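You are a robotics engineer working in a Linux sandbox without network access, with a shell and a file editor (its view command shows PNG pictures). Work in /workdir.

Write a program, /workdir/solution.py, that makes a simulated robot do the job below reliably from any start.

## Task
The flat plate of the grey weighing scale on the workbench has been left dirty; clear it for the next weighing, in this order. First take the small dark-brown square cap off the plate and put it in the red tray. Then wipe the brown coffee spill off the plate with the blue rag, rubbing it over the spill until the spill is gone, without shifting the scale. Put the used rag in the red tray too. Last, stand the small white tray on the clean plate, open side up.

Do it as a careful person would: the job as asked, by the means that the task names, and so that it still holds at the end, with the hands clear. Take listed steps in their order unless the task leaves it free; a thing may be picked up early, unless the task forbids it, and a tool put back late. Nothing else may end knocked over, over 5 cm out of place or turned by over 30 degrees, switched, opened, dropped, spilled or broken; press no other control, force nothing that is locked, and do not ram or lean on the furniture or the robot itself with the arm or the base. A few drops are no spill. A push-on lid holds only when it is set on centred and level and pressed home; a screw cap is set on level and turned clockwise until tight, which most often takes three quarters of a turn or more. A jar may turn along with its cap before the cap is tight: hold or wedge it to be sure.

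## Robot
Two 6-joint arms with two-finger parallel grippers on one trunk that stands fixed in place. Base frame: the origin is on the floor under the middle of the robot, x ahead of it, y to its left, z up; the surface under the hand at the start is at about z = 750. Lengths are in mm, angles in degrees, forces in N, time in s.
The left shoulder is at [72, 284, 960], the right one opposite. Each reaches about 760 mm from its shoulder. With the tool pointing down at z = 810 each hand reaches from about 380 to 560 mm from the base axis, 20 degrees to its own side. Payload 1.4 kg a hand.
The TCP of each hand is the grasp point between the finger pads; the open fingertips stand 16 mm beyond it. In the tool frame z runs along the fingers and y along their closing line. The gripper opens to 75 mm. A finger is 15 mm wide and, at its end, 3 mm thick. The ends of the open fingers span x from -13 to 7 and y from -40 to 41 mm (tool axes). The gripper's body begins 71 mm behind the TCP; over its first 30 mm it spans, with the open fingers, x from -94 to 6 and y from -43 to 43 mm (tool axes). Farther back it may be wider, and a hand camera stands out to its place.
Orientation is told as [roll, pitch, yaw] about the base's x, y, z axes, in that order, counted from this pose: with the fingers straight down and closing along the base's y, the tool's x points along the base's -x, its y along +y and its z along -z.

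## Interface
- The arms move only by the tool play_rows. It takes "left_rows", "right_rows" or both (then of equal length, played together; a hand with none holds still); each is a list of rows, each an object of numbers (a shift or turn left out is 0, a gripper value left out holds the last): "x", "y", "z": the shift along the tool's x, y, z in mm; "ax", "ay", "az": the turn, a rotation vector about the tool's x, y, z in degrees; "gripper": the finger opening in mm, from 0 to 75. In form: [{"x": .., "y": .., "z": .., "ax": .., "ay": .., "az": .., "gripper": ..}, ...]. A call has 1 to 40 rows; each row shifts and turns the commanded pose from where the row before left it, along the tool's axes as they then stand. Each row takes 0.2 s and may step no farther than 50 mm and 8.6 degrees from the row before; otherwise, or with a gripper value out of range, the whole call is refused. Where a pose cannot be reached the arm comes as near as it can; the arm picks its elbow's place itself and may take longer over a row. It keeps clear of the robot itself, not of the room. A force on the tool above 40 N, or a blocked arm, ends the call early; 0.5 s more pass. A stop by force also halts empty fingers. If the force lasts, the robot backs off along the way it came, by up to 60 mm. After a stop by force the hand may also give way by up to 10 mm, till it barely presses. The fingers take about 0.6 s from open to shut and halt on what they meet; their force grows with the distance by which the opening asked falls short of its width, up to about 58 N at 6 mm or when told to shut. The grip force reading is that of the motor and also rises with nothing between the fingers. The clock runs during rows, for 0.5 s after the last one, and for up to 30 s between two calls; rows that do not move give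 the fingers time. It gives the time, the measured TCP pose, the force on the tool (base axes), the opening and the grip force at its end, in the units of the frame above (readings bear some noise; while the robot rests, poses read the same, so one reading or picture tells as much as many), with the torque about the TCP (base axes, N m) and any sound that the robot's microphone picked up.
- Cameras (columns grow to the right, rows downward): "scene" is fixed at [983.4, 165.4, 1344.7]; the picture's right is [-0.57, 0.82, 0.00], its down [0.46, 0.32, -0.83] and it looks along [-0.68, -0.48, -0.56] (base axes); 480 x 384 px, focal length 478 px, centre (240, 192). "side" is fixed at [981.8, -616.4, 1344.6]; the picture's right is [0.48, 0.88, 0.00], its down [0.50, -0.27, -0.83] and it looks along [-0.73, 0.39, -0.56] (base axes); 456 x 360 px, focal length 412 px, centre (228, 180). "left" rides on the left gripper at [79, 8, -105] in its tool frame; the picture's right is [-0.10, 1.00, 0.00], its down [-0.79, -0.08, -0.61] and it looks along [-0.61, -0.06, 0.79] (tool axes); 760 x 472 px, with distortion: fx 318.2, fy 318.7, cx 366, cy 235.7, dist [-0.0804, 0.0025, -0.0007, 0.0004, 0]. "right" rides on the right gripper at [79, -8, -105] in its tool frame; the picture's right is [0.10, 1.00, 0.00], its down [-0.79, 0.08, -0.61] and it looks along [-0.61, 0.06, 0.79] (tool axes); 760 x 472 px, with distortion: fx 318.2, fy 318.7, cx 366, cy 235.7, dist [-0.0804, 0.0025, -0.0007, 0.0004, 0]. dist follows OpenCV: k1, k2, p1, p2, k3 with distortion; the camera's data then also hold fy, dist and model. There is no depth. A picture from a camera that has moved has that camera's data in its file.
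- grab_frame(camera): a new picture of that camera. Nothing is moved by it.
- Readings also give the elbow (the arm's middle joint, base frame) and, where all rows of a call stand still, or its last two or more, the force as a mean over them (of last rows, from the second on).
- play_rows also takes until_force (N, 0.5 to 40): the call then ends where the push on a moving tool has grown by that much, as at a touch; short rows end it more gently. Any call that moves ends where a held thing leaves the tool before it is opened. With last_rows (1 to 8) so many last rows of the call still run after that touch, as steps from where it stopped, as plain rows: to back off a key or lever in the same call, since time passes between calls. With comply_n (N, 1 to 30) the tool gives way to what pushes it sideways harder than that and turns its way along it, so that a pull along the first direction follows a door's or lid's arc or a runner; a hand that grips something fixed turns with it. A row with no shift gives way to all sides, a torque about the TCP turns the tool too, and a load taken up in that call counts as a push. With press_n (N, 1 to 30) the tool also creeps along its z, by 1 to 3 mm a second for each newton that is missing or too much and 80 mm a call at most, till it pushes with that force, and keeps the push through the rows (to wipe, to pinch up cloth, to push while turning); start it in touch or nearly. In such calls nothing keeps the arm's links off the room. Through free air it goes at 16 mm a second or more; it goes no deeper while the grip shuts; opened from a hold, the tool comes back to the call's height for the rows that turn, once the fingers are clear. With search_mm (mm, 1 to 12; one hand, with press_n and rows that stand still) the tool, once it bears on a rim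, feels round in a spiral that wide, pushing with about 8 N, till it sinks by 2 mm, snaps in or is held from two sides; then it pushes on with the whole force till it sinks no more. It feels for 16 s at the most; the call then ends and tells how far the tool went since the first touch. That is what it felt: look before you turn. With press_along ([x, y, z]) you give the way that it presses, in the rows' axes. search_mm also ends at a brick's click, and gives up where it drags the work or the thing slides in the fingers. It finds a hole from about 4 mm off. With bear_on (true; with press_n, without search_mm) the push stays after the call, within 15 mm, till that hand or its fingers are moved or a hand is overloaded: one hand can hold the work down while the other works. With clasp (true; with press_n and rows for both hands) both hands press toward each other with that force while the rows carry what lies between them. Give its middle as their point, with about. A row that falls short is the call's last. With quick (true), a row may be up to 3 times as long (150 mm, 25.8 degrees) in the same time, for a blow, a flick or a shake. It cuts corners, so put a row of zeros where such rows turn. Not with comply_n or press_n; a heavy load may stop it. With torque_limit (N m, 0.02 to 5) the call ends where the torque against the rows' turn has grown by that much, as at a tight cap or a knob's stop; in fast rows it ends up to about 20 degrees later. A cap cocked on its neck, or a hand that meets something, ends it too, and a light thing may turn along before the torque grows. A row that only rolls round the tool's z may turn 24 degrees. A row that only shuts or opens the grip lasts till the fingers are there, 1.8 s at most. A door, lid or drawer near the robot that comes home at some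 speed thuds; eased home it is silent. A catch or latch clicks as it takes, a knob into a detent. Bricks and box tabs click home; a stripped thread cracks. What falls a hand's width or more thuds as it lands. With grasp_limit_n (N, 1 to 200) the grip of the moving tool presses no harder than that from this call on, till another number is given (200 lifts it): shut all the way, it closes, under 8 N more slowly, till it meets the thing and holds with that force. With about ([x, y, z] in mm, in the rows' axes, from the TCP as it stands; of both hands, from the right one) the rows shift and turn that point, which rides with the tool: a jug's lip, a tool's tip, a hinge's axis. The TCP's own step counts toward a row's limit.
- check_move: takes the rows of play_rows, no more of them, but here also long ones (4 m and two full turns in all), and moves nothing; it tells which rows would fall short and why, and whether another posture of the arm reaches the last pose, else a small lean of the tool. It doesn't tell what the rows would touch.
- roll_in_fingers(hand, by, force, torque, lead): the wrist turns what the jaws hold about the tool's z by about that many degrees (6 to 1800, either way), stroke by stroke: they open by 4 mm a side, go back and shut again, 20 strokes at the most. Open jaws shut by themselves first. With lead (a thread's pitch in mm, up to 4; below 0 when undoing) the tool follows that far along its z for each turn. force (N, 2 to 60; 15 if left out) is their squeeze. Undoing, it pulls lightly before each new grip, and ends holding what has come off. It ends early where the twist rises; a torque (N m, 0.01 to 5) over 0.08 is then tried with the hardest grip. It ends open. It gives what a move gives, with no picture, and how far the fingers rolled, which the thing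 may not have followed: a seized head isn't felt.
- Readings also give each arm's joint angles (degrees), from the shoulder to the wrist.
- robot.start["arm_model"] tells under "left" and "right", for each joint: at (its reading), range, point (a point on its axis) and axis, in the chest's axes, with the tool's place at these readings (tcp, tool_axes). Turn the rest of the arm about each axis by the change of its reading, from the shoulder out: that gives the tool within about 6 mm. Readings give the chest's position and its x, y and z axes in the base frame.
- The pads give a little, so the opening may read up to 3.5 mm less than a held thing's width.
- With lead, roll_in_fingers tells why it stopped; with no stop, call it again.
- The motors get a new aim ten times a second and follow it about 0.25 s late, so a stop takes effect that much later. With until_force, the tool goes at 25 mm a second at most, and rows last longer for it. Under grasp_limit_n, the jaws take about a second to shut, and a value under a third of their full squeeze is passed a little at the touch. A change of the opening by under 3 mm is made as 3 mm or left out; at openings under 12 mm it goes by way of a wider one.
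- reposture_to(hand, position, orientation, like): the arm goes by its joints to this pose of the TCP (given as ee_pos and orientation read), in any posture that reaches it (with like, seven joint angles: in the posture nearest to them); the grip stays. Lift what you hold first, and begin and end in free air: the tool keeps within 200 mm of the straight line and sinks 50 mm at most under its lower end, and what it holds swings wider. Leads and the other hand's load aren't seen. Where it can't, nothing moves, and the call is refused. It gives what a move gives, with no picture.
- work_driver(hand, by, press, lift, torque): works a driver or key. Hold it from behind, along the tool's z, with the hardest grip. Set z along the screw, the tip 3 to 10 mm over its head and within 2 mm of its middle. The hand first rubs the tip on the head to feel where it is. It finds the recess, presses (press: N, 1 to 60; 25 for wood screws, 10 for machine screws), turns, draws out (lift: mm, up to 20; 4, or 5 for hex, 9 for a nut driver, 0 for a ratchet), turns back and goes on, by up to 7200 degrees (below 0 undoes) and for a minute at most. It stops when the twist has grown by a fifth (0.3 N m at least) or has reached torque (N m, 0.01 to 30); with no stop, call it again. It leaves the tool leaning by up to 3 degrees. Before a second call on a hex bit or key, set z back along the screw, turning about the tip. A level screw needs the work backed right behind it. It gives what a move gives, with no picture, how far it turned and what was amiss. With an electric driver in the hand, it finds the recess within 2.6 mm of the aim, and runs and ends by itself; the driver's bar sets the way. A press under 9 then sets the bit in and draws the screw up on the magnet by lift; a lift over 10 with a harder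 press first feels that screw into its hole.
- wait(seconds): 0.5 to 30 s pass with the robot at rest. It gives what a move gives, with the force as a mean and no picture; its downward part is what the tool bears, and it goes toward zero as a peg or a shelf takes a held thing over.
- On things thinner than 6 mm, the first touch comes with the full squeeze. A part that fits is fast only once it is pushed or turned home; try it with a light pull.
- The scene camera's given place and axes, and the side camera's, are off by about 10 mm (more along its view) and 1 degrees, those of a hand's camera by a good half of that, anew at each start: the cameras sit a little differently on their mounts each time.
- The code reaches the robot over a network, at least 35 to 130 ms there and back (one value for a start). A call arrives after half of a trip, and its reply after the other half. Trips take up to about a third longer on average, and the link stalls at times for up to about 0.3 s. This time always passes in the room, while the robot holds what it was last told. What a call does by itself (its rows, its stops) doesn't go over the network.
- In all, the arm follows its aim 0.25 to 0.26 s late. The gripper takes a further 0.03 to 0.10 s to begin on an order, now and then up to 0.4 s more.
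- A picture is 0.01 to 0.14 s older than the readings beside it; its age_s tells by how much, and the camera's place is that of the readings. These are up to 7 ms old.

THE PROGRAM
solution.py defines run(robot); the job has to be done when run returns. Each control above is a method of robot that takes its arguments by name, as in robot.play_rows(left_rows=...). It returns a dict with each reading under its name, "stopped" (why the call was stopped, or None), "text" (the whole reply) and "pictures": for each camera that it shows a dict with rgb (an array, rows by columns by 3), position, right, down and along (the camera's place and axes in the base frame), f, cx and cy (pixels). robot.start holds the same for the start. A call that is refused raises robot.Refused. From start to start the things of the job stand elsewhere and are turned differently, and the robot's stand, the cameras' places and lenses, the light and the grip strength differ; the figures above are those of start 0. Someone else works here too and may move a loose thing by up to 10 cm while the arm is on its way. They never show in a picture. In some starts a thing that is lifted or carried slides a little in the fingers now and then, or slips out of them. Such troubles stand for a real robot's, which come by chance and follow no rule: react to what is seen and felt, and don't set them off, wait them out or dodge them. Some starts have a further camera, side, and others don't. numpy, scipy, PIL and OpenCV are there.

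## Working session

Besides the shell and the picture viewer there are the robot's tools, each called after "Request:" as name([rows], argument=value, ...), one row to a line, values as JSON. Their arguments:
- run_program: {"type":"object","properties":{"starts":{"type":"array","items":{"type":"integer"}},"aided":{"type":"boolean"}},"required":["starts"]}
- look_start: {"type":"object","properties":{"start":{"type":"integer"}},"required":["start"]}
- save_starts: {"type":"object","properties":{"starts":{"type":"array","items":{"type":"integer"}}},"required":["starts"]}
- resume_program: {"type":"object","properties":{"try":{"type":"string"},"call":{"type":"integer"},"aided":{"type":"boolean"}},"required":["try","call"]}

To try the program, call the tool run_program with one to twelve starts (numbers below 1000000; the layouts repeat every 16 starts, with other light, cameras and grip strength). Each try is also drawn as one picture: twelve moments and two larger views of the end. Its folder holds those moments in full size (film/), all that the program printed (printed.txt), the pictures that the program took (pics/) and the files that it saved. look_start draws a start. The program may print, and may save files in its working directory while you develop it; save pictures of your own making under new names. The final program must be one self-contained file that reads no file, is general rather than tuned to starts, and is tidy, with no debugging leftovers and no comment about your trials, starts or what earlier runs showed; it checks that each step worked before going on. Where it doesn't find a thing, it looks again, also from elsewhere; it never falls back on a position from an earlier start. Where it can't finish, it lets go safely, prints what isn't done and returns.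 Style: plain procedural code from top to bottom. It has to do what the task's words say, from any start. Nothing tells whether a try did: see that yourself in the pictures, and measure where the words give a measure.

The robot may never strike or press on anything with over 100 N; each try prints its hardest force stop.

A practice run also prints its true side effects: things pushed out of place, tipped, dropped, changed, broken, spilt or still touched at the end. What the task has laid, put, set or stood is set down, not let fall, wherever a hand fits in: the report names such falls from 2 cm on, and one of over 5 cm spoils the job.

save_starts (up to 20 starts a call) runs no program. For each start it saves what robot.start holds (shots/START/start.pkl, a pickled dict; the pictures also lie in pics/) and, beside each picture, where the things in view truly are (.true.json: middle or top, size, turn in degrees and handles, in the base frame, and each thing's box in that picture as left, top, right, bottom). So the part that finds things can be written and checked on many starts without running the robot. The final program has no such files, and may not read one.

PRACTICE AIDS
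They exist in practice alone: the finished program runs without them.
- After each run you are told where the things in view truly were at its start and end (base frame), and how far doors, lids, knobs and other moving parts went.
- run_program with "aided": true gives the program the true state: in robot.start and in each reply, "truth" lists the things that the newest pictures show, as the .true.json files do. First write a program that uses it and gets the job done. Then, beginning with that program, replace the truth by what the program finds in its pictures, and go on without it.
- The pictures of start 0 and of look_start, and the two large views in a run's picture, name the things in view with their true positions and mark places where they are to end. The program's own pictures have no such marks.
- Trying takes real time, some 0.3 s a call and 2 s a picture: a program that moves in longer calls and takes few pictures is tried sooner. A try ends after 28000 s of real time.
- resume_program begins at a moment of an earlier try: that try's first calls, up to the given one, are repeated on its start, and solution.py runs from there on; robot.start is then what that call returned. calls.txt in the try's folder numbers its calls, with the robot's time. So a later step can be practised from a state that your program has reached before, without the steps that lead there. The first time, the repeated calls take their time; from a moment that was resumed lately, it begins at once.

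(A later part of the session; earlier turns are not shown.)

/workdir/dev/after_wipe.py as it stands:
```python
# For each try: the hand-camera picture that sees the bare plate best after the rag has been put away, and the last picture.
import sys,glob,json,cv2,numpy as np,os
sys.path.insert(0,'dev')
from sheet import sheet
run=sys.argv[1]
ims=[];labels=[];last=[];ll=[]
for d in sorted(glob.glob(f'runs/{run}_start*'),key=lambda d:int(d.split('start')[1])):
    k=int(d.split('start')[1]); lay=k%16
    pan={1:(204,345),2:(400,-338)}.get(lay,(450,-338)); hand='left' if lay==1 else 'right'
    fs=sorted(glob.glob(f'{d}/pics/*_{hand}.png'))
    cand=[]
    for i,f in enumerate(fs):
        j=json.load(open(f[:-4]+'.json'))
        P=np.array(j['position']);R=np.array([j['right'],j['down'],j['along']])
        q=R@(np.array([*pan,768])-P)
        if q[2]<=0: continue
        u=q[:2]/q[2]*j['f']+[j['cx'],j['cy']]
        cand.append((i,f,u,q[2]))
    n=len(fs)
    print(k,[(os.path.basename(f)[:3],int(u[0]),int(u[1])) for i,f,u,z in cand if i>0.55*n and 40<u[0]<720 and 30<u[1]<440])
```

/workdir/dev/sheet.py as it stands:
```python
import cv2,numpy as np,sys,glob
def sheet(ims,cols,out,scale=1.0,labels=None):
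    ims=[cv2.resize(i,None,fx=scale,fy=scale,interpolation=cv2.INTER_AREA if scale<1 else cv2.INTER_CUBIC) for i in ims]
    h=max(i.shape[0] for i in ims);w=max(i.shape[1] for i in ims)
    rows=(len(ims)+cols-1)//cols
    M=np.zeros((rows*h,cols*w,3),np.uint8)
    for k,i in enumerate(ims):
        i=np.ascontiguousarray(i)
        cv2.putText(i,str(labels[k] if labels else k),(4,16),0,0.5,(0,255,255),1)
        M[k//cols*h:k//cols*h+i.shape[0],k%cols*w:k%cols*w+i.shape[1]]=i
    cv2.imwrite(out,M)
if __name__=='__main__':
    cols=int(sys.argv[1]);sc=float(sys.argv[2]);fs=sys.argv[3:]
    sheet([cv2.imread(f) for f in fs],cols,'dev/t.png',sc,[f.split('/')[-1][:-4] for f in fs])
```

```bash
cd /workdir; python3 dev/after_wipe.py 038; md5sum solution.py runs/038_start180/solution.py
```

```text
180 [('143', 241, 111), ('144', 241, 112), ('149', 392, 120), ('162', 397, 117), ('166', 294, 38), ('170', 276, 286), ('189', 368, 140), ('190', 368, 140), ('193', 348, 93), ('194', 348, 92), ('210', 68, 72), ('212', 71, 71), ('231', 459, 137), ('248', 153, 176)]
183 [('114', 249, 86), ('117', 387, 142), ('130', 381, 140), ('139', 259, 301), ('150', 330, 350), ('151', 330, 350), ('157', 427, 119), ('158', 427, 119), ('162', 382, 162), ('163', 382, 162), ('165', 382, 162), ('193', 298, 184), ('211', 510, 238)]
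185 [('130', 394, 138), ('139', 256, 282), ('151', 348, 290), ('152', 348, 290), ('156', 375, 160), ('157', 375, 159), ('159', 373, 158), ('185', 461, 115), ('187', 461, 115), ('192', 369, 152), ('195', 369, 173), ('197', 367, 202), ('202', 368, 175), ('207', 291, 167), ('223', 521, 178)]
187 [('116', 235, 159), ('117', 235, 159), ('122', 345, 146), ('134', 351, 146), ('138', 249, 313), ('152', 328, 351), ('153', 328, 351), ('158', 410, 123), ('159', 410, 123), ('164', 446, 107), ('165', 445, 106), ('167', 447, 105), ('188', 244, 167), ('205', 509, 203)]
188 [('108', 233, 83), ('109', 233, 83), ('113', 381, 139), ('125', 377, 132), ('129', 366, 334), ('134', 255, 300), ('147', 275, 228), ('148', 276, 228), ('152', 365, 168), ('153', 365, 167), ('155', 365, 165), ('176', 295, 163), ('194', 514, 177)]
190 [('117', 258, 137), ('118', 258, 137), ('121', 386, 136), ('134', 391, 132), ('143', 270, 293), ('154', 293, 238), ('155', 293, 238), ('159', 378, 160), ('160', 379, 160), ('185', 294, 159), ('201', 533, 174)]
191 [('125', 411, 337), ('131', 433, 364), ('134', 426, 397), ('142', 411, 287), ('146', 391, 123), ('159', 392, 126), ('163', 264, 252), ('164', 264, 252), ('169', 389, 124), ('181', 395, 124), ('189', 266, 288), ('203', 360, 292), ('204', 360, 292), ('207', 373, 157), ('208', 373, 157), ('234', 300, 170), ('252', 539, 173)]
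193 [('139', 597, 65), ('143', 361, 125), ('155', 366, 135), ('159', 501, 54), ('160', 500, 56), ('164', 359, 122), ('177', 364, 131), ('201', 568, 120), ('202', 567, 120), ('206', 538, 73), ('207', 538, 73), ('214', 230, 280), ('216', 230, 281), ('219', 187, 374), ('223', 157, 421), ('231', 178, 420), ('239', 282, 187), ('255', 542, 199)]
194 [('112', 390, 127), ('125', 392, 131), ('129', 247, 54), ('130', 247, 54), ('135', 389, 126), ('147', 387, 137), ('151', 347, 335), ('156', 229, 330), ('171', 245, 376), ('172', 245, 376), ('176', 361, 147), ('177', 361, 148), ('180', 361, 148), ('208', 298, 181), ('224', 535, 179)]
209 [('130', 604, 64), ('135', 362, 121), ('147', 364, 127), ('151', 508, 46), ('152', 508, 46), ('156', 357, 119), ('167', 362, 128), ('192', 565, 111), ('193', 565, 110), ('209', 176, 373), ('213', 160, 429), ('219', 181, 425), ('228', 276, 188), ('244', 546, 200)]
f5b2bcf0d38457e4381314385563f8ec  solution.py
f5b2bcf0d38457e4381314385563f8ec  runs/038_start180/solution.py
```

```bash
cd /workdir && python3 - <<'EOF'
import sys,cv2,numpy as np,glob
sys.path.insert(0,'dev')
from sheet import sheet
sel={180:('189',368,140),183:('162',382,162),185:('156',375,160),187:('158',410,123),188:('152',365,168),190:('159',378,160),191:('207',373,157),193:('201',568,120),194:('176',361,147),209:('192',565,111)}
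ims=[];lab=[]
for k,(n,u,v) in sel.items():
    h='left' if k%16==1 else 'right'
    im=cv2.imread(f'runs/038_start{k}/pics/{n}_{h}.png')
    x=int(np.clip(u-150,0,460));y=int(np.clip(v-120,0,232))
    ims.append(im[y:y+240,x:x+300]);lab.append(f'{k}/{n}')
sheet(ims,4,'dev/t.png',1.1,lab)
ims=[];lab=[]
for k in sel:
    f=sorted(glob.glob(f'runs/038_start{k}/film/*.png'))[-1]
    ims.append(cv2.imread(f)[:,70:570]);lab.append(str(k))
sheet(ims,4,'dev/t2.png',0.8,lab)
fs=[f'runs/038_start185/pics/{n}_right.png' for n in ('185','187','192','197','202','207')]
fs+=[f for f in sorted(glob.glob('runs/038_start191/pics/*_right.png')) if 100<=int(f.split('/')[-1][:3])<=134][-6:]
fs+=[f for f in sorted(glob.glob('runs/038_start180/pics/*_right.png')) if 194<=int(f.split('/')[-1][:3])<=212][:4]
sheet([cv2.imread(f) for f in fs],4,'dev/t3.png',0.52,[f[14:17]+'/'+f.split('/')[-1][:3] for f in fs])
EOF
```

```text
(no output)
```

View /workdir/dev/t.png

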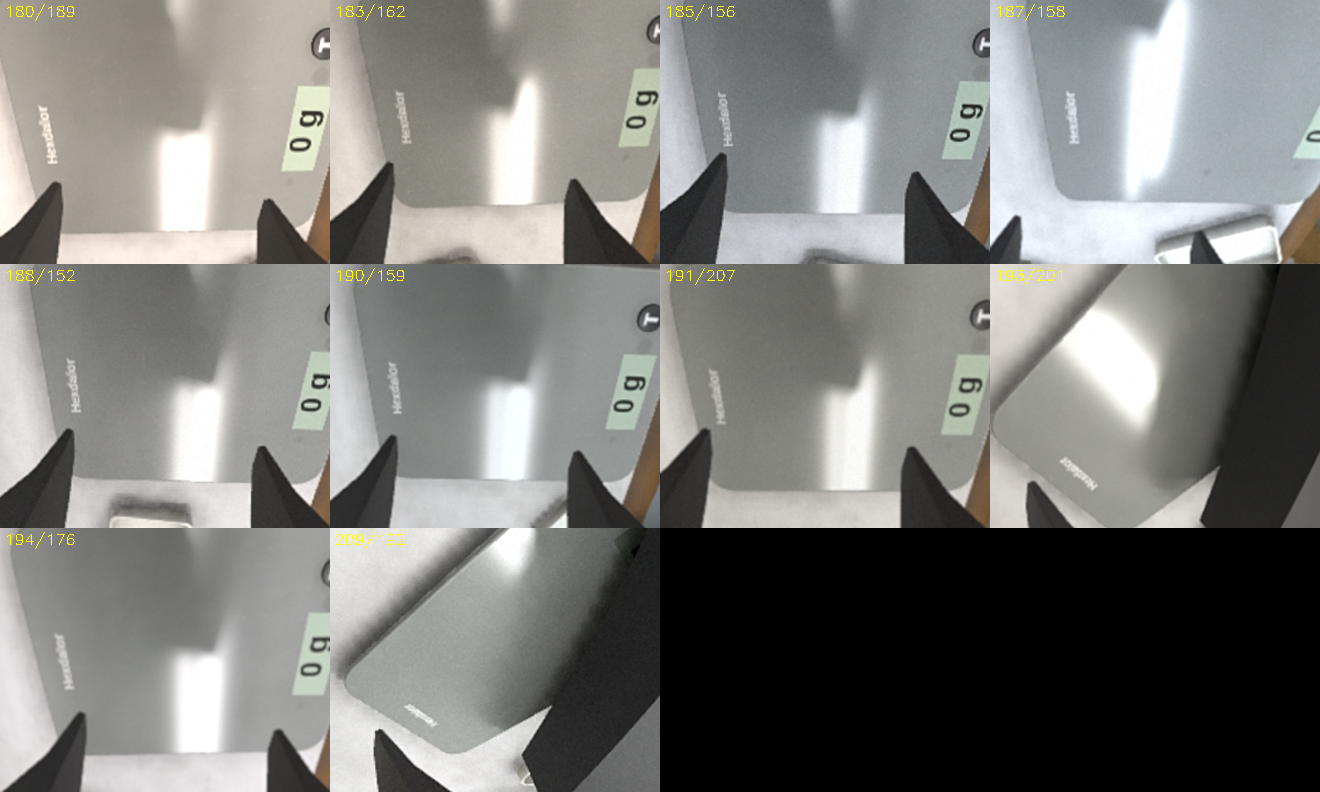

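View /workdir/dev/t2.png

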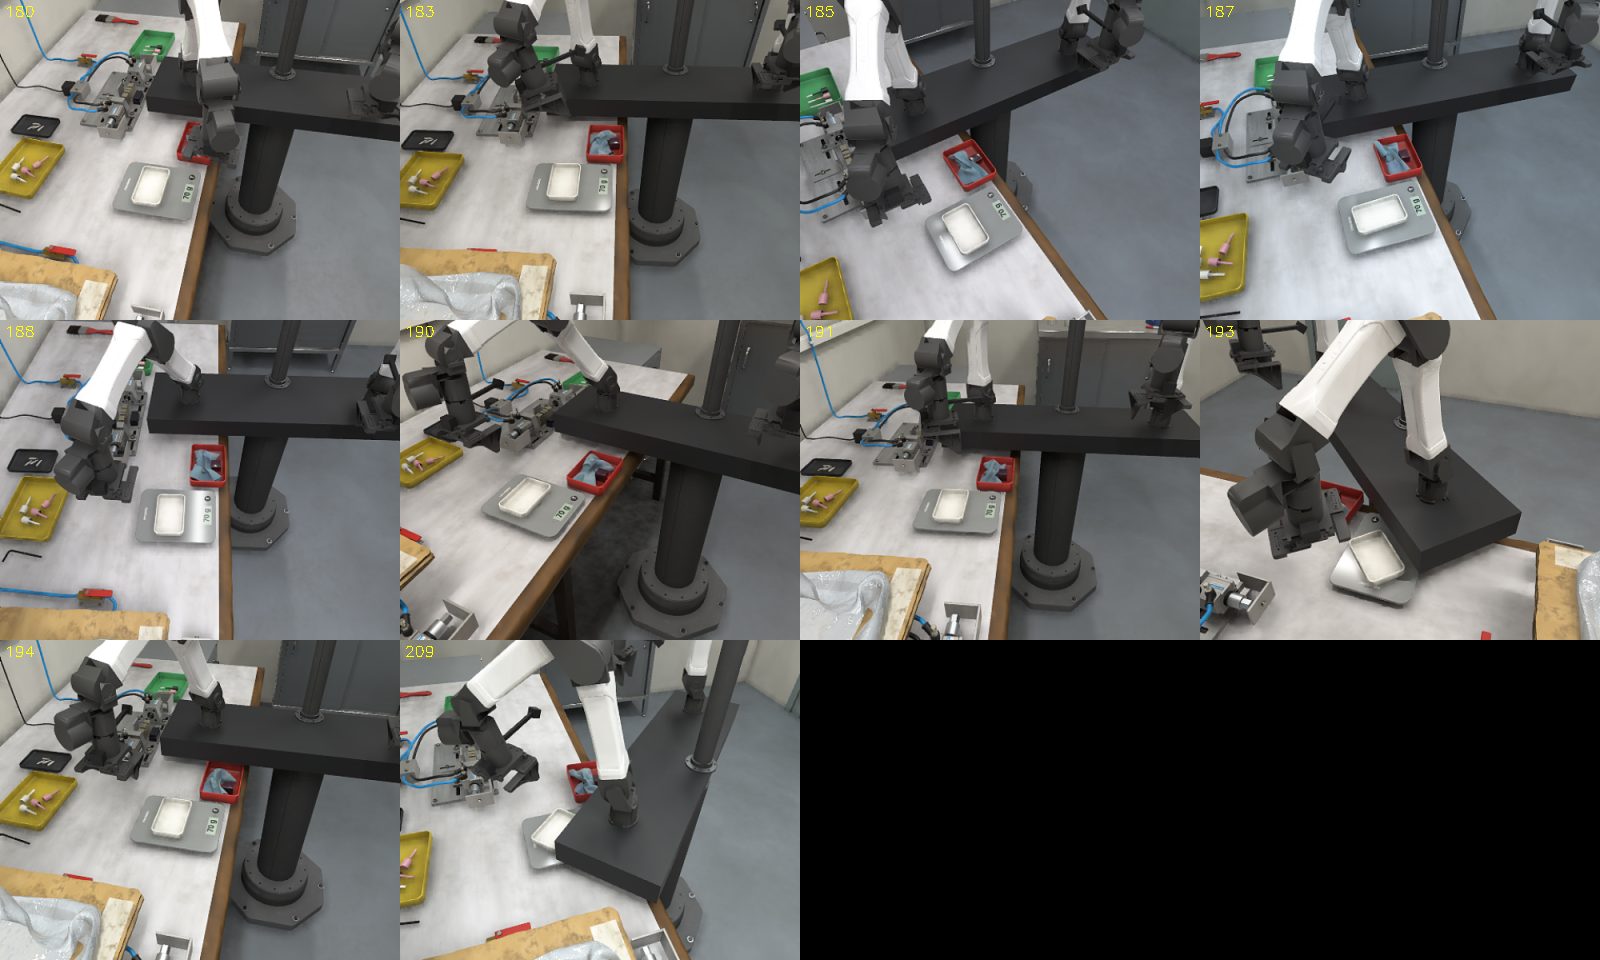

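View /workdir/dev/t3.png

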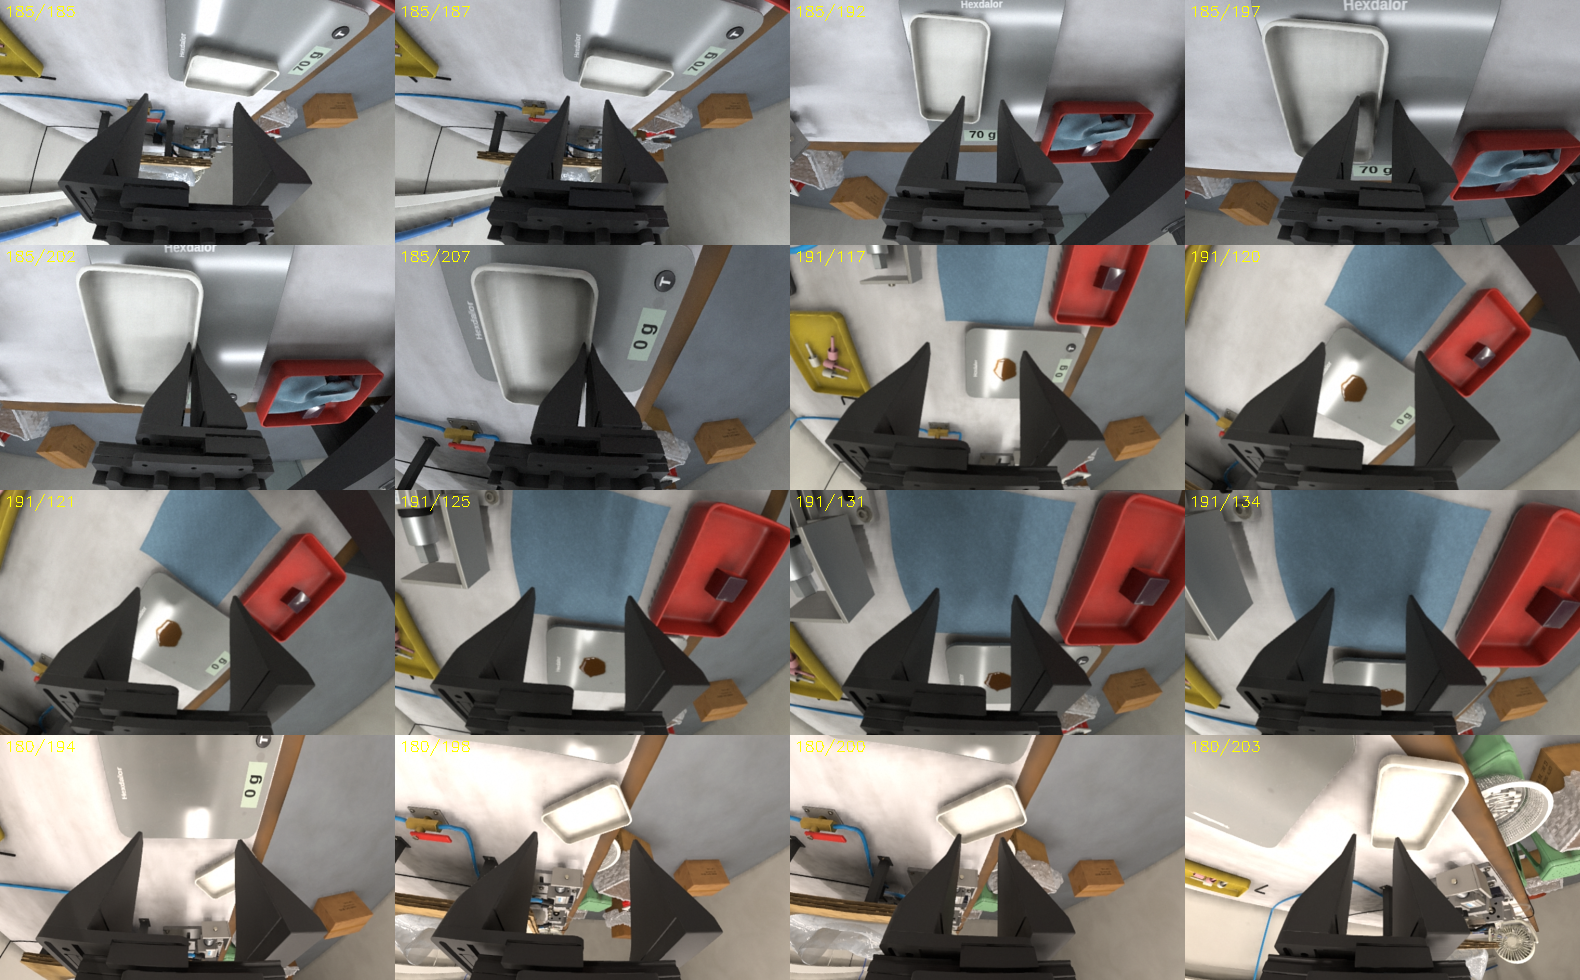

